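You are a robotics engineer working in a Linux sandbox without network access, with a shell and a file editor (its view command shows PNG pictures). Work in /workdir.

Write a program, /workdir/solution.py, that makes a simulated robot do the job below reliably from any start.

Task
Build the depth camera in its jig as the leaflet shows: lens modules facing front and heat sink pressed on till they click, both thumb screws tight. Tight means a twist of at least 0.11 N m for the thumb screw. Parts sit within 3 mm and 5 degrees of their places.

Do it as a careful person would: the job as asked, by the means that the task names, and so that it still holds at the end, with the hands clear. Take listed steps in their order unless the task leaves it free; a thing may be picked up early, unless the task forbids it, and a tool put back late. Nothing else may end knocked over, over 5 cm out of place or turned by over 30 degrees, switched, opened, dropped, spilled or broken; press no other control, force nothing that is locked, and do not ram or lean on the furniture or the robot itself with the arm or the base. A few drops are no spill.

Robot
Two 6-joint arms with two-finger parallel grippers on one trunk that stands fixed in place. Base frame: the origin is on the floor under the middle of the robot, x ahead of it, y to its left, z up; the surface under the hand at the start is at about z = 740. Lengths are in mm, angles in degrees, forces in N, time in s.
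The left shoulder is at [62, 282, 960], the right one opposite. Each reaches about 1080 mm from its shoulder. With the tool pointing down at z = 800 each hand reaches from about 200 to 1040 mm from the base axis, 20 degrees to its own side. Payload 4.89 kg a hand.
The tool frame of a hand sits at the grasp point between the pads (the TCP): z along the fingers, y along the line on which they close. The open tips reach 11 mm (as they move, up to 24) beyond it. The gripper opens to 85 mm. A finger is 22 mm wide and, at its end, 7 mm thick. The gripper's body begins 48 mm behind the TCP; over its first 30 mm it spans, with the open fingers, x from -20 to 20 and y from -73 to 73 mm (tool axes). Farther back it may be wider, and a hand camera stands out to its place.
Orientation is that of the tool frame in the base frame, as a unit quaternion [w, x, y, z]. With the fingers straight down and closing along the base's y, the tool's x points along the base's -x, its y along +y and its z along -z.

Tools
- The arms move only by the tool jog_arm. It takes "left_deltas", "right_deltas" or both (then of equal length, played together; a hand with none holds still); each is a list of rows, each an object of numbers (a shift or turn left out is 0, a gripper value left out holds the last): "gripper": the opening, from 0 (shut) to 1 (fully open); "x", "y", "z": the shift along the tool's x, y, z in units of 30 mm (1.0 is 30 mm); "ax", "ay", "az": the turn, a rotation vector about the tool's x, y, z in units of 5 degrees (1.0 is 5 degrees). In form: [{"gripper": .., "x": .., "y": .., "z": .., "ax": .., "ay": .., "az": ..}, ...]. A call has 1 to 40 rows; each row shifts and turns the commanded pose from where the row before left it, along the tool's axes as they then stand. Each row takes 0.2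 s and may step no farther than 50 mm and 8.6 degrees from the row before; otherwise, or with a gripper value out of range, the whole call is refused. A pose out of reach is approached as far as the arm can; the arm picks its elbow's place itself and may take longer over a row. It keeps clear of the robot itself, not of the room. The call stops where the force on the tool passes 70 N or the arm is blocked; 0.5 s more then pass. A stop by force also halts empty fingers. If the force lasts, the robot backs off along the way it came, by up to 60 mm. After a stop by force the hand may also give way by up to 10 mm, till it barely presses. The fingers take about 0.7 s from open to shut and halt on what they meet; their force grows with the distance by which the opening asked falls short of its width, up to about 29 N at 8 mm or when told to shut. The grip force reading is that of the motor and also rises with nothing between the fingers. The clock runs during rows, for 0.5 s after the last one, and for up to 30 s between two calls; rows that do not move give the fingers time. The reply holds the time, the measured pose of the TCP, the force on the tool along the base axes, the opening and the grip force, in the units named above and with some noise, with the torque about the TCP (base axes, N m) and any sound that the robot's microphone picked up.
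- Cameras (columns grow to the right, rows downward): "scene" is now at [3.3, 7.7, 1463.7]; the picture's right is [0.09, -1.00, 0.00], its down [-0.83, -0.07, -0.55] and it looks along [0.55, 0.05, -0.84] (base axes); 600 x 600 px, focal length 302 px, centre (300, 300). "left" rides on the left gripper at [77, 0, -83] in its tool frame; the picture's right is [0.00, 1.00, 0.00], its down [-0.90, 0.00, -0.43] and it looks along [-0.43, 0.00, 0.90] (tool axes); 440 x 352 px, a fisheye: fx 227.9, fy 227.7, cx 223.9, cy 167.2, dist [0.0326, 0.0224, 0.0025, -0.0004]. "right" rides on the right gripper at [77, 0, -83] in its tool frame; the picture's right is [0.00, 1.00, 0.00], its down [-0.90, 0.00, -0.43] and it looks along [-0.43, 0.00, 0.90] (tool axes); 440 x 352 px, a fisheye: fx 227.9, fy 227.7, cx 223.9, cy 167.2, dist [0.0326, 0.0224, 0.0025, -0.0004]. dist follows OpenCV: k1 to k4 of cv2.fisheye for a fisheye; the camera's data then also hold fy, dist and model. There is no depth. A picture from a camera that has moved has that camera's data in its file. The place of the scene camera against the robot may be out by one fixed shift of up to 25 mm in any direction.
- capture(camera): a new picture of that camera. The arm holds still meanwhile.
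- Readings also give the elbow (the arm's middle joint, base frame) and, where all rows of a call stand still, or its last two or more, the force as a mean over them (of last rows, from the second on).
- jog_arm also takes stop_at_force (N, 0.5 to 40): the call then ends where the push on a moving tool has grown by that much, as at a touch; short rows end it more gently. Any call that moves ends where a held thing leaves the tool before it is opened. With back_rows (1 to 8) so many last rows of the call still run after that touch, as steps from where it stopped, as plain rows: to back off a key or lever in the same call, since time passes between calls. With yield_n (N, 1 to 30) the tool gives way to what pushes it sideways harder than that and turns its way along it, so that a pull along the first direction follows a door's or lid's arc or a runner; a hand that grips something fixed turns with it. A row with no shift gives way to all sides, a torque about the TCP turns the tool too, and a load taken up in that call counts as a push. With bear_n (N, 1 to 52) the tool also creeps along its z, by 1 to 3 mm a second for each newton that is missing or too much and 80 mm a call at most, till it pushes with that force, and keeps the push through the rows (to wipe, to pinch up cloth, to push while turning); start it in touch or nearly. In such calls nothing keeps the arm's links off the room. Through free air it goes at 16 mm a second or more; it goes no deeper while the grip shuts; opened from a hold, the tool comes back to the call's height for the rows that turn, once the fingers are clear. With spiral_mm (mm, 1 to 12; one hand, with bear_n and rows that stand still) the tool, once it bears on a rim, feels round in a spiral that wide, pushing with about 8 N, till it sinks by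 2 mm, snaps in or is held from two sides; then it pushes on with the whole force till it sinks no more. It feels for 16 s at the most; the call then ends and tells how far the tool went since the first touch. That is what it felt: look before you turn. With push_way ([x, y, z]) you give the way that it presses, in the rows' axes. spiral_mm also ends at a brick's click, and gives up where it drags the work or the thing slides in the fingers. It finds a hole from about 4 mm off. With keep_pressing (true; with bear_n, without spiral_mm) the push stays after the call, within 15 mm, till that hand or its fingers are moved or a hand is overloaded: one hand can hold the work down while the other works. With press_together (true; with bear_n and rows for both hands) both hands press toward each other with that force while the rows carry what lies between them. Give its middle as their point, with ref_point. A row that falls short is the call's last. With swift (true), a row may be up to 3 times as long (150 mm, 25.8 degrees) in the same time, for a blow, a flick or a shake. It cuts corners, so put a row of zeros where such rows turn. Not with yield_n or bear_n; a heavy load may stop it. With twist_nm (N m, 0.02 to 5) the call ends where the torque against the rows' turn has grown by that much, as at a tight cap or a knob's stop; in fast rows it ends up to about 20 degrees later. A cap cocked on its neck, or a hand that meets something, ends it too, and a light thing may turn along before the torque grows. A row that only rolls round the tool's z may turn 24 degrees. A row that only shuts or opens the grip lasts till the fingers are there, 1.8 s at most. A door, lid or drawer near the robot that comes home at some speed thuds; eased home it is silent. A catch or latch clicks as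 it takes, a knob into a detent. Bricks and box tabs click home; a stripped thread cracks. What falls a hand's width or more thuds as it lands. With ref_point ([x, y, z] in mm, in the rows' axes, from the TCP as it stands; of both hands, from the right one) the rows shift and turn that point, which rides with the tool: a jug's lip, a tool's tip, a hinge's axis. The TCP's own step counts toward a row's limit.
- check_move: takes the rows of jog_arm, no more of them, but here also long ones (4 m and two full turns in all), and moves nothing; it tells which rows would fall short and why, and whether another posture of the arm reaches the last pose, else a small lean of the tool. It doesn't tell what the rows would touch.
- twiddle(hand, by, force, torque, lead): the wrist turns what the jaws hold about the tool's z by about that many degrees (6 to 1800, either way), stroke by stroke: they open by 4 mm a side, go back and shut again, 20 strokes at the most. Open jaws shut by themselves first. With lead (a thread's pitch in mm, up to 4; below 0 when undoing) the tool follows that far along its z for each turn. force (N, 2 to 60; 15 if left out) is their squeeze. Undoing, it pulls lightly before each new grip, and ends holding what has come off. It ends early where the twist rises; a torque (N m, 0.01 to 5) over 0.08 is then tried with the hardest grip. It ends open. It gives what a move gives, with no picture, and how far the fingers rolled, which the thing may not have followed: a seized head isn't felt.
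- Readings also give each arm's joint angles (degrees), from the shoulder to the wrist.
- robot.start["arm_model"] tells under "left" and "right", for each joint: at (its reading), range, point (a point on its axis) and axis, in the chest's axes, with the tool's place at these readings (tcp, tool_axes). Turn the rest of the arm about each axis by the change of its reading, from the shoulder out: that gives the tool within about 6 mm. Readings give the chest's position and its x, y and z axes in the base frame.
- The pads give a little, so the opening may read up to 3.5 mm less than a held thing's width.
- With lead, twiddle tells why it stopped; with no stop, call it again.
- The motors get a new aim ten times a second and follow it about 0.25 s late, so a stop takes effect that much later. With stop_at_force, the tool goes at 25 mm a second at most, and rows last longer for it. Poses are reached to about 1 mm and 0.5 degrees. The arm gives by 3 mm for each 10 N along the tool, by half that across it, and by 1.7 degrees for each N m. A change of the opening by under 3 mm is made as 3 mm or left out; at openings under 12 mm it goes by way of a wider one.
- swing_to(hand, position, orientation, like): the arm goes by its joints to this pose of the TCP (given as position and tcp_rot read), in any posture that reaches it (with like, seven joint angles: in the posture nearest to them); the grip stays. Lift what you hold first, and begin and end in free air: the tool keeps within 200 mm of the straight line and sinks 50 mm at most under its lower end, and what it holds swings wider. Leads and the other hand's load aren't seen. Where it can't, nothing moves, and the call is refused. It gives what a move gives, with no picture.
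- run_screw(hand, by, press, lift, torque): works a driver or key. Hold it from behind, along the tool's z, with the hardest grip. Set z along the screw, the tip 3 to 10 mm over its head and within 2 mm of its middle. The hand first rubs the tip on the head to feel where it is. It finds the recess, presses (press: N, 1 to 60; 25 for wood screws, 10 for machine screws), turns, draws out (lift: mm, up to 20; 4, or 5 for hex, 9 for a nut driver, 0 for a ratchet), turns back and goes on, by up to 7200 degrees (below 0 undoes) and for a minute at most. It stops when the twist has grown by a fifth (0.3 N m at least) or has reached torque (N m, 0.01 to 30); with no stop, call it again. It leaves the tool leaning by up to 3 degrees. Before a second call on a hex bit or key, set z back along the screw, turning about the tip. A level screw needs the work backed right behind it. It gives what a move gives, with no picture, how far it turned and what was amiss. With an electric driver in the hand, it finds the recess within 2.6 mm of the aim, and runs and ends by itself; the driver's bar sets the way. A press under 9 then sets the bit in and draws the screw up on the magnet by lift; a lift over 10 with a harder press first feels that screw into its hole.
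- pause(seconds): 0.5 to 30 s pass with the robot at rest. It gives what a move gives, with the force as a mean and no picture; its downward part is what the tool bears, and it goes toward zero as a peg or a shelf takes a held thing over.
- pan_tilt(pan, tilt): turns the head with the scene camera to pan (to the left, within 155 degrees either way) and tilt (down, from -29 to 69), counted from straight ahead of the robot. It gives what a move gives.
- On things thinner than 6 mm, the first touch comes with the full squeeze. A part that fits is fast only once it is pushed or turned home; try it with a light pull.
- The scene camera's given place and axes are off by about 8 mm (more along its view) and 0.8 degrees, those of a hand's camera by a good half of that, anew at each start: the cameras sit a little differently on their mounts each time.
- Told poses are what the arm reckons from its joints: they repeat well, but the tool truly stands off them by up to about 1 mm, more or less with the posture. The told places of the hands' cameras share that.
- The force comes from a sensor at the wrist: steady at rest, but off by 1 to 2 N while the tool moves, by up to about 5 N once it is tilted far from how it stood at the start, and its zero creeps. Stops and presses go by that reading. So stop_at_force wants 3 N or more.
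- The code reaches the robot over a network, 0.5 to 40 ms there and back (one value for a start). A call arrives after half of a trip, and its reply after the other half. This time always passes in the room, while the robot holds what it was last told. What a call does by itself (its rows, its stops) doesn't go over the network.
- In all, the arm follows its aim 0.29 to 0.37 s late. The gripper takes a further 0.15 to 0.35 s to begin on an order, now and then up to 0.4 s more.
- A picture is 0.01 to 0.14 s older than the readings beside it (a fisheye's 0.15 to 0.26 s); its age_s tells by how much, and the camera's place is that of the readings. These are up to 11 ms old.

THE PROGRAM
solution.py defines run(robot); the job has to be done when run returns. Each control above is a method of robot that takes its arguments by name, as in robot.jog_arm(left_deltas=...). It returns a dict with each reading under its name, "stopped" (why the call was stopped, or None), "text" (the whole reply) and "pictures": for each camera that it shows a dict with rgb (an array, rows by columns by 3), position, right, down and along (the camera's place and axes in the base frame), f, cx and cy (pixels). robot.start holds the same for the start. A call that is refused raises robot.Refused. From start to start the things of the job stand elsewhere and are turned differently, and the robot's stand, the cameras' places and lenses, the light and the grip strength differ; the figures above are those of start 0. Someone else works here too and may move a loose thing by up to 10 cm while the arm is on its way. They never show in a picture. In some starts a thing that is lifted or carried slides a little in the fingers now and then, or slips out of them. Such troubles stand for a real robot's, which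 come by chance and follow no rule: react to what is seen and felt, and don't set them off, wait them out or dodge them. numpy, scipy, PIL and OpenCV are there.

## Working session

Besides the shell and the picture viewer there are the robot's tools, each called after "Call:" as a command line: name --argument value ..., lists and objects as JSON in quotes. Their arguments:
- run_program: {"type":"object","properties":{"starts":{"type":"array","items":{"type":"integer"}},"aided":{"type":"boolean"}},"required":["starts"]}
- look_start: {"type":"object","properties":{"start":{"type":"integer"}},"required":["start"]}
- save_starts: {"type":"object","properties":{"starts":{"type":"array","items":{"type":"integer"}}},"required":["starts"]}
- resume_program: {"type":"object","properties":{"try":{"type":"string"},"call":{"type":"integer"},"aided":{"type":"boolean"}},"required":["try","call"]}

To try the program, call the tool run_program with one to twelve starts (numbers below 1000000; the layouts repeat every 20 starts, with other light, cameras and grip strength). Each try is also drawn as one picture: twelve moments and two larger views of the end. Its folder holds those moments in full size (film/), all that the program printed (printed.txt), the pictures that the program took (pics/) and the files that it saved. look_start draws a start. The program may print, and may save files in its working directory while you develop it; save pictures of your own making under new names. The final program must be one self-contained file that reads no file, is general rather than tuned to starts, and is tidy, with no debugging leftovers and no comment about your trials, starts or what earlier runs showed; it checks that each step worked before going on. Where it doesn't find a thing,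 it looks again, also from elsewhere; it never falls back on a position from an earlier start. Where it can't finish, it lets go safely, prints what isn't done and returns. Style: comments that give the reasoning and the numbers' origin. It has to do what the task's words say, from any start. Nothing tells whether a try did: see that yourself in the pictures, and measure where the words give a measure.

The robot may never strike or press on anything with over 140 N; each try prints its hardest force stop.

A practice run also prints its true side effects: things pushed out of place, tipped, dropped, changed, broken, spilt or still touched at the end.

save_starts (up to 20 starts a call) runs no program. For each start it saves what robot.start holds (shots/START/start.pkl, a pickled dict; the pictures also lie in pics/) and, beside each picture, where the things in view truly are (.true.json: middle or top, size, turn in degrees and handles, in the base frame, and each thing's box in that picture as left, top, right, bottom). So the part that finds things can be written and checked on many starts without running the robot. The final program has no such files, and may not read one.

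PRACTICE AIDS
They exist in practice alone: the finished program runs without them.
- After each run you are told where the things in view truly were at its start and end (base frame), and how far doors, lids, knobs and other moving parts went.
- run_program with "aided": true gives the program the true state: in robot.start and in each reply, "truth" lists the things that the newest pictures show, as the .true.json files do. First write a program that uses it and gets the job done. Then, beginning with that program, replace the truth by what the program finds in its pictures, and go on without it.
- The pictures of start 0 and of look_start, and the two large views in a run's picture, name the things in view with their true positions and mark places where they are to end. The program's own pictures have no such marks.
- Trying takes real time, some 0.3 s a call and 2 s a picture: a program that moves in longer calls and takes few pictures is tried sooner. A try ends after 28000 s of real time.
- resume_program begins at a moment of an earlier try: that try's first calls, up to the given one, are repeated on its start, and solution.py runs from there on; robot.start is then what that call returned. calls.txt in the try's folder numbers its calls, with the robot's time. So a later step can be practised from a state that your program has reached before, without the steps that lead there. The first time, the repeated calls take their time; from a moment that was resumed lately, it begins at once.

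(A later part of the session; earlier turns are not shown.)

Call:
run_program --starts '[92,93,94,95,96,97]' --aided true

```text
start 92: the program ran to its end; ended at 1097 s after 488 calls; force stops 0; side effects: none; picture: runs/025_start92/film.png
truly, at the start (base frame, mm): circuit board middle [773.0, 144.0, 756.0], turned 138.0 degrees; face plate middle [554.0, -214.0, 761.0], turned -86.0 degrees; camera cover middle [688.0, -207.0, 755.0], turned 121.0 degrees; lens module middle [610.0, 168.0, 750.0], turned -22.0 degrees; lens module middle [679.0, 332.0, 754.0], turned -152.0 degrees; lens module middle [649.0, 287.0, 754.0], turned -108.0 degrees; heat sink middle [767.0, 317.0, 754.0], turned -108.0 degrees; thumb screw middle [668.0, -372.0, 749.0], turned -174.0 degrees; thumb screw middle [695.0, -309.0, 763.0], turned 94.0 degrees; parts pad middle [630.0, -238.0, 750.0], turned -86.0 degrees; parts pad middle [708.0, 268.0, 746.0], turned -108.0 degrees; camera case middle [745.0, -20.0, 768.0], turned -90.0 degrees; treat box lid flap middle [710.0, -439.0, 741.0], turned to 0.0 degrees (shut 90.0, open 0.0); black plug middle [680.0, 459.0, 746.0], turned -90.0 degrees; black lead middle [587.0, 505.0, 743.0]; treat box lid middle [710.0, -540.0, 741.0], turned to 0.0 degrees (shut 90.0, open 0.0)
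truly, at the end (base frame, mm): circuit board middle [738.0, -21.0, 766.0], turned -89.0 degrees; face plate middle [689.0, -21.0, 770.0], turned -89.0 degrees; camera cover middle [745.0, -20.0, 793.0], turned -90.0 degrees; lens module middle [707.0, 9.0, 770.0], turned -89.0 degrees; lens module middle [708.0, -21.0, 770.0], turned -88.0 degrees; lens module middle [708.0, -51.0, 770.0], turned -89.0 degrees; heat sink middle [765.0, -20.0, 770.0], turned -89.0 degrees; black lead middle [587.0, 505.0, 743.0]; treat box left lid wing middle [599.0, -537.0, 741.0], turned to 0.0 degrees (shut 90.0, open 0.0); treat box left back ear middle [590.0, -646.0, 741.0], turned to 0.0 degrees (shut 90.0, open 0.0); black plug middle [680.0, 459.0, 746.0], turned -90.0 degrees; black plug middle [680.0, 551.0, 746.0], turned -90.0 degrees; green plug middle [680.0, 590.0, 746.0], turned -90.0 degrees; treat box lid flap middle [710.0, -439.0, 741.0], turned to 0.0 degrees (shut 90.0, open 0.0); treat box lid middle [710.0, -540.0, 741.0], turned to 0.0 degrees (shut 90.0, open 0.0); parts pad middle [630.0, -238.0, 750.0], turned -86.0 degrees
truly, parts that move: treat box lid flap turns from 90 (shut) to 0 (open) degrees: 0 at the start, 0 to 0 on the way, 0 at the end; treat box lid turns from 90 (shut) to 0 (open) degrees: 0 at the start, 0 to 0 on the way, 0 at the end; treat box right lid wing turns from 90 (shut) to 0 (open) degrees: 0 at the start, 0 to 0 on the way, 0 at the end; treat box left lid wing turns from 90 (shut) to 0 (open) degrees: 0 at the start, 0 to 0 on the way, 0 at the end; treat box left back ear turns from 90 (shut) to 0 (open) degrees: 0 at the start, 0 to 0 on the way, 0 at the end; treat box back wall turns from 90 (shut) to 0 (open) degrees: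 -0 at the start, -0 to -0 on the way, -0 at the end
The circuit board: DROP row 20.
The red lens module: DROP row 6.
The blue lens module: DROP row 1.
The face plate: DROP row 2.
The cover: DROP row 17.

start 93: the program ran to its end; ended at 987 s after 414 calls; force stops 0; side effects: none; picture: runs/025_start93/film.png
truly, at the start (base frame, mm): circuit board middle [565.0, -60.0, 748.0], turned -157.0 degrees; face plate middle [585.0, -269.0, 761.0], turned -101.0 degrees; camera cover middle [908.0, -418.0, 750.0], turned -34.0 degrees; lens module middle [553.0, 94.0, 754.0], turned 80.0 degrees; lens module middle [604.0, 258.0, 754.0], turned -103.0 degrees; lens module middle [589.0, 194.0, 754.0], turned -103.0 degrees; heat sink middle [704.0, 234.0, 754.0], turned -103.0 degrees; thumb screw middle [637.0, -387.0, 763.0], turned 79.0 degrees; thumb screw middle [672.0, -393.0, 754.0], turned 78.0 degrees; parts pad middle [650.0, 180.0, 746.0], turned -103.0 degrees; parts pad middle [652.0, -313.0, 750.0], turned -101.0 degrees; black plug middle [680.0, 409.0, 746.0], turned -90.0 degrees; black lead middle [587.0, 455.0, 743.0]; camera case middle [745.0, -70.0, 768.0], turned -90.0 degrees; treat box lid flap middle [710.0, -489.0, 741.0], turned to 0.0 degrees (shut 90.0, open 0.0)
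truly, at the end (base frame, mm): circuit board middle [737.0, -70.0, 766.0], turned -90.0 degrees; face plate middle [689.0, -71.0, 770.0], turned -90.0 degrees; camera cover middle [744.0, -71.0, 793.0], turned -90.0 degrees; lens module middle [707.0, -40.0, 770.0], turned -90.0 degrees; lens module middle [707.0, -70.0, 770.0], turned -89.0 degrees; lens module middle [707.0, -100.0, 770.0], turned -90.0 degrees; heat sink middle [764.0, -70.0, 770.0], turned -90.0 degrees; thumb screw middle [793.0, -110.0, 792.0], turned -137.0 degrees; thumb screw middle [793.0, -30.0, 792.0], turned -45.0 degrees; black lead middle [587.0, 455.0, 743.0]; treat box left lid wing middle [599.0, -587.0, 741.0], turned to 0.0 degrees (shut 90.0, open 0.0); black plug middle [680.0, 501.0, 746.0], turned -90.0 degrees; green plug middle [680.0, 540.0, 746.0], turned -90.0 degrees; black plug middle [680.0, 409.0, 746.0], turned -90.0 degrees; treat box left back ear middle [590.0, -696.0, 741.0], turned to 0.0 degrees (shut 90.0, open 0.0); parts pad middle [652.0, -313.0, 750.0], turned -101.0 degrees
truly, parts that move: treat box lid flap turns from 90 (shut) to 0 (open) degrees: 0 at the start, 0 to 0 on the way, 0 at the end; treat box lid turns from 90 (shut) to 0 (open) degrees: 0 at the start, 0 to 0 on the way, 0 at the end; treat box right lid wing turns from 90 (shut) to 0 (open) degrees: 0 at the start, 0 to 0 on the way, 0 at the end; treat box left lid wing turns from 90 (shut) to 0 (open) degrees: 0 at the start, 0 to 0 on the way, 0 at the end; treat box left back ear turns from 90 (shut) to 0 (open) degrees: 0 at the start, 0 to 0 on the way, 0 at the end; treat box right back ear turns from 90 (shut) to 0 (open) degrees: 0 at the start, 0 to 0 on the way, 0 at the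 end; treat box back wall turns from 90 (shut) to 0 (open) degrees: -0 at the start, -0 to -0 on the way, -0 at the end
The blue lens module: the fingers shut to 0.0 mm, not to 21.6.
The face plate: DROP row 9.

start 94: the program ran to its end; ended at 1280 s after 558 calls; force stops 0; side effects: none; picture: runs/025_start94/film.png
truly, at the start (base frame, mm): circuit board middle [698.0, 243.0, 759.0], turned 70.0 degrees; face plate middle [587.0, -202.0, 761.0], turned -94.0 degrees; camera cover middle [483.0, -32.0, 753.0], turned 56.0 degrees; lens module middle [559.0, 218.0, 754.0], turned -72.0 degrees; lens module middle [512.0, 358.0, 754.0], turned -92.0 degrees; lens module middle [538.0, 280.0, 754.0], turned -72.0 degrees; heat sink middle [616.0, 374.0, 754.0], turned -72.0 degrees; thumb screw middle [654.0, -345.0, 756.0], turned 172.0 degrees; thumb screw middle [724.0, -334.0, 756.0], turned 100.0 degrees; camera case middle [645.0, 30.0, 768.0], turned -90.0 degrees; black plug middle [580.0, 509.0, 746.0], turned -90.0 degrees; parts pad middle [660.0, -237.0, 750.0], turned -94.0 degrees; parts pad middle [598.0, 299.0, 746.0], turned -72.0 degrees; black lead middle [487.0, 555.0, 743.0]; black plug middle [580.0, 601.0, 746.0], turned -90.0 degrees; camera leaflet middle [905.0, -4.0, 873.0], turned -91.0 degrees
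truly, at the end (base frame, mm): circuit board middle [637.0, 30.0, 766.0], turned -90.0 degrees; face plate middle [588.0, 30.0, 770.0], turned -90.0 degrees; camera cover middle [645.0, 30.0, 793.0], turned -89.0 degrees; lens module middle [607.0, 59.0, 770.0], turned -90.0 degrees; lens module middle [608.0, 29.0, 770.0], turned -90.0 degrees; lens module middle [608.0, -1.0, 770.0], turned -90.0 degrees; heat sink middle [664.0, 30.0, 770.0], turned -90.0 degrees; thumb screw middle [693.0, 70.0, 792.0], turned 20.0 degrees; thumb screw middle [693.0, -10.0, 792.0], turned -158.0 degrees; treat box left lid wing middle [499.0, -487.0, 741.0], turned to 0.0 degrees (shut 90.0, open 0.0); black lead middle [487.0, 555.0, 743.0]; treat box left back ear middle [490.0, -596.0, 741.0], turned to 0.0 degrees (shut 90.0, open 0.0); black plug middle [580.0, 509.0, 746.0], turned -90.0 degrees; treat box lid middle [610.0, -490.0, 741.0], turned to 0.0 degrees (shut 90.0, open 0.0); black plug middle [580.0, 601.0, 746.0], turned -90.0 degrees; treat box lid flap middle [610.0, -389.0, 741.0], turned to 0.0 degrees (shut 90.0, open 0.0)
truly, parts that move: treat box lid flap turns from 90 (shut) to 0 (open) degrees: 0 at the start, 0 to 0 on the way, 0 at the end; treat box lid turns from 90 (shut) to 0 (open) degrees: 0 at the start, 0 to 0 on the way, 0 at the end; treat box right lid wing turns from 90 (shut) to 0 (open) degrees: 0 at the start, 0 to 0 on the way, 0 at the end; treat box left lid wing turns from 90 (shut) to 0 (open) degrees: 0 at the start, 0 to 0 on the way, 0 at the end; treat box left back ear turns from 90 (shut) to 0 (open) degrees: 0 at the start, 0 to 0 on the way, 0 at the end; treat box back wall turns from 90 (shut) to 0 (open) degrees: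 -0 at the start, -0 to -0 on the way, -0 at the end; treat box right back ear turns from 90 (shut) to 0 (open) degrees: 0 at the start, 0 to 0 on the way, 0 at the end
The red lens module: DROP row 7.
The red lens module: the left arm stopped: stopped in row 11 (left hand): the held thing left the tool; the commanded pose is now the measured one.
The yellow lens module: DROP row 5.
The blue lens module: DROP row 5.
The face plate: DROP row 10.
The right thumb screw: DROP row 19.

start 95: the program ran to its end; ended at 1250 s after 541 calls; force stops 0; side effects: none; picture: runs/025_start95/film.png
truly, at the start (base frame, mm): circuit board middle [580.0, 34.0, 748.0], turned -55.0 degrees; face plate middle [583.0, -269.0, 761.0], turned -65.0 degrees; camera cover middle [652.0, -199.0, 755.0], turned 110.0 degrees; lens module middle [608.0, 166.0, 754.0], turned -46.0 degrees; lens module middle [616.0, 330.0, 754.0], turned 5.0 degrees; lens module middle [617.0, 252.0, 754.0], turned -91.0 degrees; heat sink middle [706.0, 329.0, 754.0], turned -177.0 degrees; thumb screw middle [696.0, -333.0, 763.0], turned 115.0 degrees; thumb screw middle [765.0, -320.0, 756.0], turned 172.0 degrees; parts pad middle [664.0, -265.0, 750.0], turned -65.0 degrees; camera case middle [745.0, -20.0, 768.0], turned -90.0 degrees; parts pad middle [680.0, 252.0, 746.0], turned -91.0 degrees; treat box lid flap middle [710.0, -439.0, 741.0], turned to 0.0 degrees (shut 90.0, open 0.0)
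truly, at the end (base frame, mm): circuit board middle [738.0, -20.0, 766.0], turned -90.0 degrees; face plate middle [688.0, -21.0, 770.0], turned -90.0 degrees; camera cover middle [745.0, -20.0, 793.0], turned -90.0 degrees; lens module middle [708.0, 10.0, 770.0], turned -90.0 degrees; lens module middle [708.0, -20.0, 770.0], turned -90.0 degrees; lens module middle [709.0, -50.0, 770.0], turned -90.0 degrees; heat sink middle [765.0, -20.0, 770.0], turned 90.0 degrees; thumb screw middle [793.0, 20.0, 792.0], turned -31.0 degrees; black lead middle [587.0, 505.0, 743.0]; treat box left lid wing middle [599.0, -537.0, 741.0], turned to 0.0 degrees (shut 90.0, open 0.0); treat box left back ear middle [590.0, -646.0, 741.0], turned to 0.0 degrees (shut 90.0, open 0.0); black plug middle [680.0, 459.0, 746.0], turned -90.0 degrees; black plug middle [680.0, 551.0, 746.0], turned -90.0 degrees; green plug middle [680.0, 590.0, 746.0], turned -90.0 degrees; treat box lid flap middle [710.0, -439.0, 741.0], turned to 0.0 degrees (shut 90.0, open 0.0); treat box lid middle [710.0, -540.0, 741.0], turned to 0.0 degrees (shut 90.0, open 0.0)
truly, parts that move: treat box lid flap turns from 90 (shut) to 0 (open) degrees: 0 at the start, 0 to 0 on the way, 0 at the end; treat box lid turns from 90 (shut) to 0 (open) degrees: 0 at the start, 0 to 0 on the way, 0 at the end; treat box right lid wing turns from 90 (shut) to 0 (open) degrees: 0 at the start, 0 to 0 on the way, 0 at the end; treat box left lid wing turns from 90 (shut) to 0 (open) degrees: 0 at the start, 0 to 0 on the way, 0 at the end; treat box left back ear turns from 90 (shut) to 0 (open) degrees: 0 at the start, 0 to 0 on the way, 0 at the end; treat box back wall turns from 90 (shut) to 0 (open) degrees: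 -0 at the start, -0 to -0 on the way, -0 at the end
The circuit board: DROP row 1.
The yellow lens module: DROP row 23.
The heat sink: DROP row 6.
The face plate: DROP row 14.

start 96: the program ran to its end; ended at 1384 s after 592 calls; force stops 0; side effects: none; picture: runs/025_start96/film.png
truly, at the start (base frame, mm): circuit board middle [724.0, 233.0, 758.0], turned 90.0 degrees; face plate middle [526.0, -109.0, 761.0], turned -96.0 degrees; camera cover middle [679.0, -116.0, 755.0], turned 145.0 degrees; lens module middle [561.0, 176.0, 752.0], turned -111.0 degrees; lens module middle [559.0, 366.0, 754.0], turned -88.0 degrees; lens module middle [562.0, 301.0, 754.0], turned -88.0 degrees; heat sink middle [653.0, 365.0, 754.0], turned 87.0 degrees; thumb screw middle [601.0, -217.0, 763.0], turned -71.0 degrees; thumb screw middle [649.0, -228.0, 763.0], turned 84.0 degrees; parts pad middle [597.0, -147.0, 750.0], turned -96.0 degrees; camera case middle [695.0, 80.0, 768.0], turned -90.0 degrees; black plug middle [630.0, 559.0, 746.0], turned -90.0 degrees; parts pad middle [624.0, 303.0, 746.0], turned -88.0 degrees; treat box lid flap middle [660.0, -339.0, 741.0], turned to 0.0 degrees (shut 90.0, open 0.0); black lead middle [537.0, 605.0, 743.0]; black plug middle [630.0, 651.0, 746.0], turned -90.0 degrees
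truly, at the end (base frame, mm): circuit board middle [687.0, 80.0, 766.0], turned -90.0 degrees; face plate middle [638.0, 79.0, 770.0], turned -90.0 degrees; camera cover middle [695.0, 80.0, 793.0], turned -90.0 degrees; lens module middle [657.0, 110.0, 770.0], turned -90.0 degrees; lens module middle [657.0, 80.0, 770.0], turned -90.0 degrees; lens module middle [657.0, 50.0, 770.0], turned -90.0 degrees; heat sink middle [714.0, 80.0, 770.0], turned 90.0 degrees; thumb screw middle [743.0, 120.0, 792.0], turned 78.0 degrees; thumb screw middle [743.0, 40.0, 792.0], turned 73.0 degrees; treat box left back ear middle [540.0, -546.0, 741.0], turned to 0.0 degrees (shut 90.0, open 0.0); treat box left lid wing middle [549.0, -437.0, 741.0], turned to 0.0 degrees (shut 90.0, open 0.0); black lead middle [537.0, 605.0, 743.0]; treat box left side middle [539.0, -657.0, 741.0], turned to 0.0 degrees (shut 90.0, open 0.0); black plug middle [630.0, 559.0, 746.0], turned -90.0 degrees; treat box lid middle [660.0, -440.0, 741.0], turned to 0.0 degrees (shut 90.0, open 0.0); treat box back wall middle [660.0, -546.0, 741.0], turned to -0.0 degrees (shut 90.0, open 0.0)
truly, parts that move: treat box lid flap turns from 90 (shut) to 0 (open) degrees: 0 at the start, 0 to 0 on the way, 0 at the end; treat box lid turns from 90 (shut) to 0 (open) degrees: 0 at the start, 0 to 0 on the way, 0 at the end; treat box right lid wing turns from 90 (shut) to 0 (open) degrees: 0 at the start, 0 to 0 on the way, 0 at the end; treat box left lid wing turns from 90 (shut) to 0 (open) degrees: 0 at the start, 0 to 0 on the way, 0 at the end; treat box left back ear turns from 90 (shut) to 0 (open) degrees: 0 at the start, 0 to 0 on the way, 0 at the end; treat box left side turns from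 90 (shut) to 0 (open) degrees: 0 at the start, 0 to 0 on the way, 0 at the end; treat box back wall turns from 90 (shut) to 0 (open) degrees: -0 at the start, -0 to -0 on the way, -0 at the end
The red lens module: DROP row 9.
The yellow lens module: DROP row 3.
The blue lens module: DROP row 8.
The face plate: DROP row 6.
The left thumb screw: the right arm stopped: stopped in row 13 (right hand): the held thing left the tool; the commanded pose is now the measured one.
The left thumb screw: the right arm stopped: stopped in row 4 (right hand): the held thing left the tool; the commanded pose is now the measured one.

start 97: the program ran to its end; ended at 1134 s after 485 calls; force stops 0; side effects: none; picture: runs/025_start97/film.png
truly, at the start (base frame, mm): circuit board middle [422.0, 183.0, 751.0], turned 156.0 degrees; face plate middle [491.0, -108.0, 761.0], turned -88.0 degrees; camera cover middle [449.0, 29.0, 752.0], turned -169.0 degrees; lens module middle [474.0, 285.0, 754.0], turned -129.0 degrees; lens module middle [479.0, 394.0, 754.0], turned -93.0 degrees; lens module middle [476.0, 329.0, 754.0], turned -93.0 degrees; heat sink middle [582.0, 388.0, 754.0], turned -93.0 degrees; thumb screw middle [570.0, -210.0, 763.0], turned 92.0 degrees; thumb screw middle [630.0, -207.0, 763.0], turned 92.0 degrees; parts pad middle [567.0, -135.0, 750.0], turned -88.0 degrees; treat box lid flap middle [560.0, -339.0, 741.0], turned to 0.0 degrees (shut 90.0, open 0.0); camera case middle [595.0, 80.0, 768.0], turned -90.0 degrees; black plug middle [530.0, 559.0, 746.0], turned -90.0 degrees; parts pad middle [539.0, 325.0, 746.0], turned -93.0 degrees; treat box right lid wing middle [671.0, -437.0, 741.0], turned to 0.0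 degrees (shut 90.0, open 0.0); black lead middle [437.0, 605.0, 743.0]
truly, at the end (base frame, mm): circuit board middle [588.0, 79.0, 766.0], turned -89.0 degrees; face plate middle [538.0, 80.0, 770.0], turned -90.0 degrees; camera cover middle [595.0, 80.0, 793.0], turned -90.0 degrees; lens module middle [557.0, 109.0, 770.0], turned -89.0 degrees; lens module middle [558.0, 79.0, 770.0], turned -89.0 degrees; lens module middle [558.0, 49.0, 770.0], turned -89.0 degrees; heat sink middle [615.0, 80.0, 770.0], turned -89.0 degrees; thumb screw middle [643.0, 40.0, 792.0], turned -142.0 degrees; thumb screw middle [643.0, 120.0, 792.0], turned -144.0 degrees; treat box left lid wing middle [450.0, -437.0, 741.0], turned to 0.0 degrees (shut 90.0, open 0.0); treat box left back ear middle [440.0, -546.0, 741.0], turned to 0.0 degrees (shut 90.0, open 0.0); black lead middle [437.0, 605.0, 743.0]; black plug middle [530.0, 559.0, 746.0], turned -90.0 degrees; treat box lid middle [560.0, -440.0, 741.0], turned to 0.0 degrees (shut 90.0, open 0.0); treat box back wall middle [560.0, -546.0, 741.0], turned to -0.0 degrees (shut 90.0, open 0.0); treat box left side middle [440.0, -657.0, 741.0], turned to 0.0 degrees (shut 90.0, open 0.0)
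truly, parts that move: treat box lid flap turns from 90 (shut) to 0 (open) degrees: 0 at the start, 0 to 0 on the way, 0 at the end; treat box right lid wing turns from 90 (shut) to 0 (open) degrees: 0 at the start, 0 to 0 on the way, 0 at the end; treat box lid turns from 90 (shut) to 0 (open) degrees: 0 at the start, 0 to 0 on the way, 0 at the end; treat box left lid wing turns from 90 (shut) to 0 (open) degrees: 0 at the start, 0 to 0 on the way, 0 at the end; treat box left back ear turns from 90 (shut) to 0 (open) degrees: 0 at the start, 0 to 0 on the way, 0 at the end; treat box back wall turns from 90 (shut) to 0 (open) degrees: -0 at the start, -0 to -0 on the way, -0 at the end; treat box left side turns from 90 (shut) to 0 (open) degrees: 0 at the start, 0 to 0 on the way, 0 at the end
The circuit board: DROP row 3.
The red lens module: DROP row 10.
The red lens module: the left arm stopped: stopped in row 18 (left hand): the held thing left the tool; the commanded pose is now the measured one.
The face plate: DROP row 13.
```

```bash
cd /workdir; cp final_v1.py solution.py; for d in runs/025_*; do echo $d; grep -h "plan face\|hand over\|nudge" $d/dev.txt | cut -c1-90; done
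```

```text
runs/025_start92
298 plan face plate cost 6 open 18 seat pick [553.97, -213.37, 793.69] [131.52, -122.89, -
321 plan face plate cost 28 open 18 seat pick [533.13, -214.68, 795.87] [-115.84, 108.44, 
runs/025_start93
240 plan face plate cost 6 open 18 seat pick [585.25, -268.79, 793.69] [-113.93, 139.36, 0
263 plan face plate cost 7 open 18 seat pick [634.25, -169.41, 792.11] [121.29, -127.68, 4
runs/025_start94
380 plan face plate cost 6 open 18 seat pick [587.47, -202.07, 793.69] [122.96, -131.46, -
403 plan face plate cost 6 open 18 seat pick [589.36, -85.28, 796.32] [-123.12, 128.11, 4.
runs/025_start95
331 plan face plate cost 14 open 18 seat pick [580.66, -270.1, 794.4] [94.13, 146.18, 10.1
354 plan face plate cost 96 open 45.5 hand over pick [637.75, -112.71, 763.94] [120.8, -13
365 hand over [0.38, 0.1, 0.76] [0.72, -0.6, -0.13] 0.78
runs/025_start96
358 plan face plate cost 5 open 18 seat pick [526.48, -108.65, 793.69] [120.34, -133.85, -
381 plan face plate cost 5 open 18 seat pick [554.25, -65.68, 793.7] [-121.32, 132.96, 0.0
runs/025_start97
302 plan face plate cost 5 open 18 seat pick [490.81, -107.99, 793.69] [129.9, -124.6, -0.
325 plan face plate cost 6 open 18 seat pick [530.9, 57.46, 804.16] [122.22, -123.77, 8.78
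```

```bash
cd /workdir; cmp solution.py runs/024_start112/solution.py && echo identical; grep -h "confirm .*screw\|twiddled.*torque" runs/025_start92/dev.txt runs/025_start95/dev.txt | sed -e 's/\[[^]]*\]//g' | cut -c1-150; grep -c "Giving\|^[0-9]* !" runs/025_*/dev.txt
```

```text
identical
443 twiddled z 27.80 dxy  the twist at the wrist rose to the torque asked for  800.0
455 confirm left thumb screw   beside 0.2 above -0.4 turned 0.1 share 0.75 paint 0.80
477 twiddled z 27.14 dxy  the twist at the wrist rose to the torque asked for  790.0
487 confirm right thumb screw   beside 0.2 above 0.1 turned 0.1 share 0.78 paint 0.83
496 twiddled z 28.86 dxy  the twist at the wrist rose to the torque asked for  800.0
508 confirm left thumb screw   beside 0.2 above -0.0 turned 0.0 share 0.71 paint 0.79
530 twiddled z 27.07 dxy  the twist at the wrist rose to the torque asked for  790.0
540 confirm right thumb screw   beside 0.3 above 0.1 turned 0.1 share 0.74 paint 0.82
runs/025_start92/dev.txt:0
runs/025_start93/dev.txt:0
runs/025_start94/dev.txt:0
runs/025_start95/dev.txt:0
runs/025_start96/dev.txt:0
runs/025_start97/dev.txt:0
```

Call:
run_program --starts '[124,125,126,127,128,129,130,131,132,133,134,135]'

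```text
start 124: the program ran to its end; ended at 1154 s after 432 calls; force stops 0; side effects: none; picture: runs/026_start124/film.png
truly, at the start (base frame, mm): circuit board middle [750.0, 469.0, 751.0], turned -114.0 degrees; face plate middle [604.0, -177.0, 761.0], turned -96.0 degrees; camera cover middle [721.0, -138.0, 755.0], turned -80.0 degrees; lens module middle [601.0, 288.0, 754.0], turned -81.0 degrees; lens module middle [612.0, 388.0, 754.0], turned -97.0 degrees; lens module middle [605.0, 324.0, 754.0], turned -97.0 degrees; heat sink middle [733.0, 375.0, 754.0], turned -154.0 degrees; thumb screw middle [667.0, -289.0, 763.0], turned 84.0 degrees; thumb screw middle [731.0, -346.0, 754.0], turned 63.0 degrees; black plug middle [630.0, 509.0, 746.0], turned -90.0 degrees; black lead middle [537.0, 555.0, 743.0]; black plug middle [630.0, 601.0, 746.0], turned -90.0 degrees; parts pad middle [667.0, 316.0, 746.0], turned -97.0 degrees; parts pad middle [675.0, -214.0, 750.0], turned -96.0 degrees; green plug middle [630.0, 640.0, 746.0], turned -90.0 degrees; camera case middle [695.0, 30.0, 768.0], turned -90.0 degrees
truly, at the end (base frame, mm): face plate middle [638.0, 30.0, 770.0], turned -90.0 degrees; camera cover middle [695.0, 30.0, 793.0], turned -90.0 degrees; thumb screw middle [743.0, 70.0, 792.0], turned -129.0 degrees; thumb screw middle [743.0, -10.0, 792.0], turned -155.0 degrees; treat box left lid wing middle [549.0, -487.0, 741.0], turned to 0.0 degrees (shut 90.0, open 0.0); black lead middle [537.0, 555.0, 743.0]; treat box left back ear middle [540.0, -596.0, 741.0], turned to 0.0 degrees (shut 90.0, open 0.0); black plug middle [630.0, 509.0, 746.0], turned -90.0 degrees; black plug middle [630.0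, 601.0, 746.0], turned -90.0 degrees; treat box lid middle [660.0, -490.0, 741.0], turned to 0.0 degrees (shut 90.0, open 0.0); treat box lid flap middle [660.0, -389.0, 741.0], turned to 0.0 degrees (shut 90.0, open 0.0); treat box left side middle [539.0, -707.0, 741.0], turned to 0.0 degrees (shut 90.0, open 0.0); treat box back wall middle [660.0, -596.0, 741.0], turned to -0.0 degrees (shut 90.0, open 0.0); parts pad middle [667.0, 316.0, 746.0], turned -97.0 degrees; treat box middle [660.0, -707.0, 741.0], turned 0.0 degrees; treat box right lid wing middle [771.0, -487.0, 741.0], turned to 0.0 degrees (shut 90.0, open 0.0)
truly, parts that move: treat box lid flap turns from 90 (shut) to 0 (open) degrees: 0 at the start, 0 to 0 on the way, 0 at the end; treat box lid turns from 90 (shut) to 0 (open) degrees: 0 at the start, 0 to 0 on the way, 0 at the end; treat box right lid wing turns from 90 (shut) to 0 (open) degrees: 0 at the start, 0 to 0 on the way, 0 at the end; treat box left lid wing turns from 90 (shut) to 0 (open) degrees: 0 at the start, 0 to 0 on the way, 0 at the end; treat box left back ear turns from 90 (shut) to 0 (open) degrees: 0 at the start, 0 to 0 on the way, 0 at the end; treat box left side turns from 90 (shut) to 0 (open) degrees: 0 at the start, 0 to 0 on the way, 0 at the end; treat box back wall turns from 90 (shut) to 0 (open) degrees: -0 at the start, -0 to -0 on the way, -0 at the end; treat box right back ear turns from 90 (shut) to 0 (open) degrees: 0 at the start, 0 to 0 on the way, 0 at the end
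The circuit board is fitted.
The red lens module is fitted.
The yellow lens module is fitted.
The blue lens module: the fingers shut to 0.0 mm, not to 21.6.
The blue lens module is fitted.
The heat sink is fitted.
The face plate is fitted.
The cover is fitted.
The left thumb screw is fitted.
The right thumb screw: the right arm stopped: stopped in row 19 (right hand): the held thing left the tool; the commanded pose is now the measured one.
The right thumb screw is fitted.

start 125: the program ran to its end; ended at 1007 s after 390 calls; force stops 0; side effects: none; picture: runs/026_start125/film.png
truly, at the start (base frame, mm): circuit board middle [414.0, 105.0, 753.0], turned -153.0 degrees; face plate middle [395.0, -147.0, 761.0], turned -89.0 degrees; camera cover middle [535.0, -94.0, 754.0], turned 170.0 degrees; lens module middle [393.0, 252.0, 749.0], turned 1.0 degrees; lens module middle [453.0, 437.0, 754.0], turned -108.0 degrees; lens module middle [428.0, 393.0, 754.0], turned -4.0 degrees; heat sink middle [551.0, 405.0, 754.0], turned -108.0 degrees; thumb screw middle [492.0, -208.0, 756.0], turned -165.0 degrees; thumb screw middle [532.0, -250.0, 763.0], turned 91.0 degrees; parts pad middle [470.0, -176.0, 750.0], turned -89.0 degrees; camera case middle [545.0, 80.0, 768.0], turned -90.0 degrees; parts pad middle [492.0, 356.0, 746.0], turned -108.0 degrees; black plug middle [480.0, 559.0, 746.0], turned -90.0 degrees; treat box lid flap middle [510.0, -339.0, 741.0], turned to 0.0 degrees (shut 90.0, open 0.0); camera leaflet middle [789.0, 163.0, 873.0], turned -97.0 degrees; black plug middle [480.0, 651.0, 746.0], turned -90.0 degrees
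truly, at the end (base frame, mm): circuit board middle [537.0, 79.0, 766.0], turned -89.0 degrees; face plate middle [488.0, 79.0, 770.0], turned -90.0 degrees; camera cover middle [545.0, 79.0, 793.0], turned -90.0 degrees; lens module middle [507.0, 109.0, 770.0], turned -90.0 degrees; lens module middle [508.0, 79.0, 770.0], turned -89.0 degrees; lens module middle [508.0, 49.0, 770.0], turned -89.0 degrees; heat sink middle [564.0, 79.0, 770.0], turned -90.0 degrees; thumb screw middle [593.0, 40.0, 792.0], turned -28.0 degrees; thumb screw middle [593.0, 120.0, 792.0], turned -124.0 degrees; treat box left lid wing middle [399.0, -437.0, 741.0], turned to 0.0 degrees (shut 90.0, open 0.0); treat box left back ear middle [390.0, -546.0, 741.0], turned to 0.0 degrees (shut 90.0, open 0.0); black plug middle [480.0, 559.0, 746.0], turned -90.0 degrees; treat box lid middle [510.0, -440.0, 741.0], turned to 0.0 degrees (shut 90.0, open 0.0); treat box back wall middle [510.0, -546.0, 741.0], turned to -0.0 degrees (shut 90.0, open 0.0); black lead middle [387.0, 605.0, 743.0]; parts pad middle [492.0, 356.0, 746.0], turned -108.0 degrees
truly, parts that move: treat box lid flap turns from 90 (shut) to 0 (open) degrees: 0 at the start, 0 to 0 on the way, 0 at the end; treat box lid turns from 90 (shut) to 0 (open) degrees: 0 at the start, 0 to 0 on the way, 0 at the end; treat box right lid wing turns from 90 (shut) to 0 (open) degrees: 0 at the start, 0 to 0 on the way, 0 at the end; treat box left lid wing turns from 90 (shut) to 0 (open) degrees: 0 at the start, 0 to 0 on the way, 0 at the end; treat box left back ear turns from 90 (shut) to 0 (open) degrees: 0 at the start, 0 to 0 on the way, 0 at the end; treat box back wall turns from 90 (shut) to 0 (open) degrees: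 -0 at the start, -0 to -0 on the way, -0 at the end
The circuit board is fitted.
The red lens module is fitted.
The yellow lens module is fitted.
The blue lens module is fitted.
The heat sink is fitted.
The face plate is fitted.
The cover is fitted.
The left thumb screw is fitted.
The right thumb screw is fitted.

start 126: the program ran to its end; ended at 932 s after 344 calls; force stops 0; side effects: none; picture: runs/026_start126/film.png
truly, at the start (base frame, mm): circuit board middle [459.0, 175.0, 753.0], turned -63.0 degrees; face plate middle [451.0, -81.0, 761.0], turned -95.0 degrees; camera cover middle [606.0, -52.0, 754.0], turned -19.0 degrees; lens module middle [510.0, 325.0, 754.0], turned -95.0 degrees; lens module middle [521.0, 455.0, 754.0], turned -95.0 degrees; lens module middle [515.0, 390.0, 754.0], turned -95.0 degrees; heat sink middle [623.0, 446.0, 754.0], turned -95.0 degrees; thumb screw middle [517.0, -192.0, 763.0], turned 85.0 degrees; thumb screw middle [576.0, -197.0, 763.0], turned 85.0 degrees; parts pad middle [578.0, 385.0, 746.0], turned -95.0 degrees; black plug middle [530.0, 609.0, 746.0], turned -90.0 degrees; parts pad middle [523.0, -117.0, 750.0], turned -95.0 degrees; black lead middle [437.0, 655.0, 743.0]; black plug middle [530.0, 701.0, 746.0], turned -90.0 degrees; camera case middle [595.0, 130.0, 768.0], turned -90.0 degrees; treat box lid flap middle [560.0, -289.0, 741.0], turned to 0.0 degrees (shut 90.0, open 0.0)
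truly, at the end (base frame, mm): circuit board middle [588.0, 130.0, 766.0], turned -90.0 degrees; face plate middle [538.0, 130.0, 770.0], turned -90.0 degrees; camera cover middle [595.0, 130.0, 793.0], turned -90.0 degrees; lens module middle [558.0, 160.0, 770.0], turned -90.0 degrees; lens module middle [558.0, 130.0, 770.0], turned -90.0 degrees; lens module middle [558.0, 100.0, 770.0], turned -91.0 degrees; heat sink middle [615.0, 130.0, 770.0], turned -90.0 degrees; thumb screw middle [643.0, 90.0, 792.0], turned -151.0 degrees; thumb screw middle [643.0, 170.0, 792.0], turned -148.0 degrees; treat box left back ear middle [440.0, -496.0, 741.0], turned to 0.0 degrees (shut 90.0, open 0.0); treat box left lid wing middle [449.0, -387.0, 741.0], turned to 0.0 degrees (shut 90.0, open 0.0); treat box left side middle [439.0, -607.0, 741.0], turned to 0.0 degrees (shut 90.0, open 0.0); treat box back wall middle [560.0, -496.0, 741.0], turned to -0.0 degrees (shut 90.0, open 0.0); treat box lid middle [560.0, -390.0, 741.0], turned to 0.0 degrees (shut 90.0, open 0.0); black plug middle [530.0, 609.0, 746.0], turned -90.0 degrees; black lead middle [437.0, 655.0, 743.0]
truly, parts that move: treat box lid flap turns from 90 (shut) to 0 (open) degrees: 0 at the start, 0 to 0 on the way, 0 at the end; treat box lid turns from 90 (shut) to 0 (open) degrees: 0 at the start, 0 to 0 on the way, 0 at the end; treat box right lid wing turns from 90 (shut) to 0 (open) degrees: 0 at the start, 0 to 0 on the way, 0 at the end; treat box left back ear turns from 90 (shut) to 0 (open) degrees: 0 at the start, 0 to 0 on the way, 0 at the end; treat box left lid wing turns from 90 (shut) to 0 (open) degrees: 0 at the start, 0 to 0 on the way, 0 at the end; treat box left side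 turns from 90 (shut) to 0 (open) degrees: 0 at the start, 0 to 0 on the way, 0 at the end; treat box back wall turns from 90 (shut) to 0 (open) degrees: -0 at the start, -0 to -0 on the way, -0 at the end
The circuit board is fitted.
The red lens module is fitted.
The yellow lens module: the left arm stopped: stopped in row 13 (left hand): the held thing left the tool; the commanded pose is now the measured one.
The yellow lens module is fitted.
The blue lens module is fitted.
The heat sink is fitted.
The face plate is fitted.
The cover is fitted.
The left thumb screw is fitted.
The right thumb screw is fitted.

start 127: the program ran to its end; ended at 895 s after 322 calls; force stops 0; side effects: none; picture: runs/026_start127/film.png
truly, at the start (base frame, mm): circuit board middle [521.0, 80.0, 748.0], turned -52.0 degrees; face plate middle [621.0, -153.0, 761.0], turned -93.0 degrees; camera cover middle [724.0, -159.0, 755.0], turned -93.0 degrees; lens module middle [616.0, 242.0, 754.0], turned -52.0 degrees; lens module middle [535.0, 344.0, 754.0], turned -52.0 degrees; lens module middle [576.0, 293.0, 754.0], turned -52.0 degrees; heat sink middle [616.0, 408.0, 754.0], turned -52.0 degrees; thumb screw middle [711.0, -256.0, 756.0], turned 10.0 degrees; thumb screw middle [750.0, -266.0, 763.0], turned 87.0 degrees; parts pad middle [625.0, 332.0, 746.0], turned -52.0 degrees; parts pad middle [694.0, -187.0, 750.0], turned -93.0 degrees; black plug middle [630.0, 559.0, 746.0], turned -90.0 degrees; camera case middle [695.0, 80.0, 768.0], turned -90.0 degrees; treat box lid flap middle [660.0, -339.0, 741.0], turned to 0.0 degrees (shut 90.0, open 0.0); black lead middle [537.0, 605.0, 743.0]; black plug middle [630.0, 651.0, 746.0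], turned -90.0 degrees
truly, at the end (base frame, mm): circuit board middle [687.0, 78.0, 766.0], turned -89.0 degrees; face plate middle [638.0, 79.0, 770.0], turned -90.0 degrees; camera cover middle [695.0, 80.0, 793.0], turned -90.0 degrees; lens module middle [657.0, 108.0, 770.0], turned -89.0 degrees; lens module middle [658.0, 78.0, 770.0], turned -90.0 degrees; lens module middle [658.0, 48.0, 770.0], turned -89.0 degrees; heat sink middle [714.0, 79.0, 770.0], turned -89.0 degrees; thumb screw middle [743.0, 120.0, 792.0], turned 146.0 degrees; thumb screw middle [743.0, 40.0, 792.0], turned -130.0 degrees; treat box left lid wing middle [549.0, -437.0, 741.0], turned to 0.0 degrees (shut 90.0, open 0.0); treat box left back ear middle [540.0, -546.0, 741.0], turned to 0.0 degrees (shut 90.0, open 0.0); black lead middle [537.0, 605.0, 743.0]; treat box left side middle [539.0, -657.0, 741.0], turned to 0.0 degrees (shut 90.0, open 0.0); black plug middle [630.0, 559.0, 746.0], turned -90.0 degrees; treat box lid middle [660.0, -440.0, 741.0], turned to 0.0 degrees (shut 90.0, open 0.0); treat box back wall middle [660.0, -546.0, 741.0], turned to -0.0 degrees (shut 90.0, open 0.0)
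truly, parts that move: treat box lid flap turns from 90 (shut) to 0 (open) degrees: 0 at the start, 0 to 0 on the way, 0 at the end; treat box lid turns from 90 (shut) to 0 (open) degrees: 0 at the start, 0 to 0 on the way, 0 at the end; treat box right lid wing turns from 90 (shut) to 0 (open) degrees: 0 at the start, 0 to 0 on the way, 0 at the end; treat box left lid wing turns from 90 (shut) to 0 (open) degrees: 0 at the start, 0 to 0 on the way, 0 at the end; treat box left back ear turns from 90 (shut) to 0 (open) degrees: 0 at the start, 0 to 0 on the way, 0 at the end; treat box left side turns from 90 (shut) to 0 (open) degrees: 0 at the start, 0 to 0 on the way, 0 at the end; treat box back wall turns from 90 (shut) to 0 (open) degrees: -0 at the start, -0 to -0 on the way, -0 at the end; treat box right back ear turns from 90 (shut) to 0 (open) degrees: 0 at the start, 0 to 0 on the way, 0 at the end
The circuit board is fitted.
The red lens module is fitted.
The yellow lens module is fitted.
The blue lens module is fitted.
The heat sink is fitted.
The face plate is fitted.
The cover is fitted.
The left thumb screw is fitted.
The right thumb screw is fitted.

start 128: the program ran to its end; ended at 1122 s after 440 calls; force stops 0; side effects: none; picture: runs/026_start128/film.png
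truly, at the start (base frame, mm): circuit board middle [720.0, 304.0, 755.0], turned -26.0 degrees; face plate middle [489.0, -108.0, 761.0], turned -78.0 degrees; camera cover middle [639.0, -59.0, 755.0], turned 166.0 degrees; lens module middle [564.0, 217.0, 752.0], turned -2.0 degrees; lens module middle [557.0, 485.0, 754.0], turned -92.0 degrees; lens module middle [555.0, 420.0, 754.0], turned -92.0 degrees; heat sink middle [659.0, 482.0, 754.0], turned -92.0 degrees; thumb screw middle [583.0, -196.0, 763.0], turned 102.0 degrees; thumb screw middle [642.0, -184.0, 763.0], turned 102.0 degrees; parts pad middle [618.0, 418.0, 746.0], turned -92.0 degrees; black plug middle [580.0, 609.0, 746.0], turned -90.0 degrees; parts pad middle [568.0, -122.0, 750.0], turned -78.0 degrees; black lead middle [487.0, 655.0, 743.0]; treat box lid flap middle [610.0, -289.0, 741.0], turned to 0.0 degrees (shut 90.0, open 0.0); black plug middle [580.0, 701.0, 746.0], turned -90.0 degrees; camera case middle [645.0, 130.0, 768.0], turned -90.0 degrees
truly, at the end (base frame, mm): circuit board middle [637.0, 130.0, 766.0], turned -90.0 degrees; face plate middle [588.0, 131.0, 770.0], turned -90.0 degrees; camera cover middle [644.0, 130.0, 793.0], turned -90.0 degrees; lens module middle [607.0, 160.0, 770.0], turned -90.0 degrees; lens module middle [607.0, 130.0, 770.0], turned -89.0 degrees; lens module middle [608.0, 100.0, 770.0], turned -90.0 degrees; heat sink middle [664.0, 131.0, 770.0], turned -90.0 degrees; thumb screw middle [693.0, 90.0, 792.0], turned -44.0 degrees; thumb screw middle [693.0, 170.0, 792.0], turned -124.0 degrees; treat box left back ear middle [490.0, -496.0, 741.0], turned to 0.0 degrees (shut 90.0, open 0.0); treat box left lid wing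 middle [499.0, -387.0, 741.0], turned to 0.0 degrees (shut 90.0, open 0.0); treat box left side middle [489.0, -607.0, 741.0], turned to 0.0 degrees (shut 90.0, open 0.0); black lead middle [487.0, 655.0, 743.0]; treat box back wall middle [610.0, -496.0, 741.0], turned to -0.0 degrees (shut 90.0, open 0.0); black plug middle [580.0, 609.0, 746.0], turned -90.0 degrees; parts pad middle [618.0, 418.0, 746.0], turned -92.0 degrees
truly, parts that move: treat box lid flap turns from 90 (shut) to 0 (open) degrees: 0 at the start, 0 to 0 on the way, 0 at the end; treat box lid turns from 90 (shut) to 0 (open) degrees: 0 at the start, 0 to 0 on the way, 0 at the end; treat box right lid wing turns from 90 (shut) to 0 (open) degrees: 0 at the start, 0 to 0 on the way, 0 at the end; treat box left lid wing turns from 90 (shut) to 0 (open) degrees: 0 at the start, 0 to 0 on the way, 0 at the end; treat box left back ear turns from 90 (shut) to 0 (open) degrees: 0 at the start, 0 to 0 on the way, 0 at the end; treat box left side turns from 90 (shut) to 0 (open) degrees: 0 at the start, 0 to 0 on the way, 0 at the end; treat box back wall turns from 90 (shut) to 0 (open) degrees: -0 at the start, -0 to -0 on the way, -0 at the end
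The circuit board is fitted.
The red lens module is fitted.
The yellow lens module is fitted.
The blue lens module is fitted.
The heat sink is fitted.
The face plate is fitted.
The cover is fitted.
The left thumb screw: the right arm stopped: stopped in row 20 (right hand): the held thing left the tool; the commanded pose is now the measured one.
The left thumb screw: the right arm stopped: stopped in row 16 (right hand): the held thing left the tool; the commanded pose is now the measured one.
The left thumb screw is fitted.
The right thumb screw is fitted.

start 129: the program ran to its end; ended at 1189 s after 447 calls; force stops 0; side effects: none; picture: runs/026_start129/film.png
truly, at the start (base frame, mm): circuit board middle [708.0, 425.0, 751.0], turned 89.0 degrees; face plate middle [555.0, -186.0, 761.0], turned -94.0 degrees; camera cover middle [701.0, -187.0, 755.0], turned 153.0 degrees; lens module middle [607.0, 129.0, 749.0], turned 175.0 degrees; lens module middle [596.0, 339.0, 754.0], turned -87.0 degrees; lens module middle [600.0, 274.0, 754.0], turned -87.0 degrees; heat sink middle [699.0, 345.0, 754.0], turned -87.0 degrees; thumb screw middle [640.0, -275.0, 754.0], turned -33.0 degrees; thumb screw middle [683.0, -299.0, 763.0], turned 86.0 degrees; parts pad middle [628.0, -221.0, 750.0], turned -94.0 degrees; parts pad middle [663.0, 278.0, 746.0], turned -87.0 degrees; camera case middle [745.0, 30.0, 768.0], turned -90.0 degrees; treat box lid flap middle [710.0, -389.0, 741.0], turned to 0.0 degrees (shut 90.0, open 0.0); black plug middle [680.0, 509.0, 746.0], turned -90.0 degrees; black lead middle [587.0, 555.0, 743.0]; camera leaflet middle [965.0, 6.0, 873.0], turned -102.0 degrees
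truly, at the end (base frame, mm): circuit board middle [738.0, 30.0, 766.0], turned -89.0 degrees; face plate middle [688.0, 29.0, 770.0], turned -90.0 degrees; camera cover middle [744.0, 30.0, 793.0], turned -89.0 degrees; lens module middle [708.0, 60.0, 770.0], turned -89.0 degrees; lens module middle [708.0, 30.0, 770.0], turned -88.0 degrees; lens module middle [709.0, 0.0, 770.0], turned -89.0 degrees; heat sink middle [765.0, 31.0, 770.0], turned -89.0 degrees; thumb screw middle [793.0, 71.0, 792.0], turned 84.0 degrees; treat box left lid wing middle [600.0, -487.0, 741.0], turned to 0.0 degrees (shut 90.0, open 0.0); black lead middle [587.0, 555.0, 743.0]; treat box left back ear middle [590.0, -596.0, 741.0], turned to 0.0 degrees (shut 90.0, open 0.0); black plug middle [680.0, 509.0, 746.0], turned -90.0 degrees; treat box left side middle [590.0, -706.0, 741.0], turned to 0.0 degrees (shut 90.0, open 0.0); black plug middle [679.0, 601.0, 746.0], turned -90.0 degrees; treat box lid middle [710.0, -490.0, 741.0], turned to 0.0 degrees (shut 90.0, open 0.0); treat box lid flap middle [710.0, -389.0, 741.0], turned to 0.0 degrees (shut 90.0, open 0.0)
truly, parts that move: treat box lid flap turns from 90 (shut) to 0 (open) degrees: 0 at the start, 0 to 0 on the way, 0 at the end; treat box lid turns from 90 (shut) to 0 (open) degrees: 0 at the start, 0 to 0 on the way, 0 at the end; treat box right lid wing turns from 90 (shut) to 0 (open) degrees: 0 at the start, 0 to 0 on the way, 0 at the end; treat box left lid wing turns from 90 (shut) to 0 (open) degrees: 0 at the start, 0 to 0 on the way, 0 at the end; treat box left back ear turns from 90 (shut) to 0 (open) degrees: 0 at the start, 0 to 0 on the way, 0 at the end; treat box left side turns from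 90 (shut) to 0 (open) degrees: 0 at the start, 0 to 0 on the way, 0 at the end; treat box back wall turns from 90 (shut) to 0 (open) degrees: -0 at the start, -0 to -0 on the way, -0 at the end
The circuit board is fitted.
The red lens module is fitted.
The yellow lens module is fitted.
The blue lens module is fitted.
The heat sink is fitted.
The face plate: the right arm stopped: stopped in row 1 (right hand): the held thing left the tool; the commanded pose is now the measured one.
The face plate is fitted.
The cover is fitted.
The left thumb screw: the right arm stopped: stopped in row 18 (right hand): the held thing left the tool; the commanded pose is now the measured one.
The left thumb screw: the right arm stopped: stopped in row 8 (right hand): the held thing left the tool; the commanded pose is now the measured one.
The left thumb screw is fitted.
The right thumb screw is fitted.

start 130: the program ran to its end; ended at 946 s after 364 calls; force stops 0; side effects: none; picture: runs/026_start130/film.png
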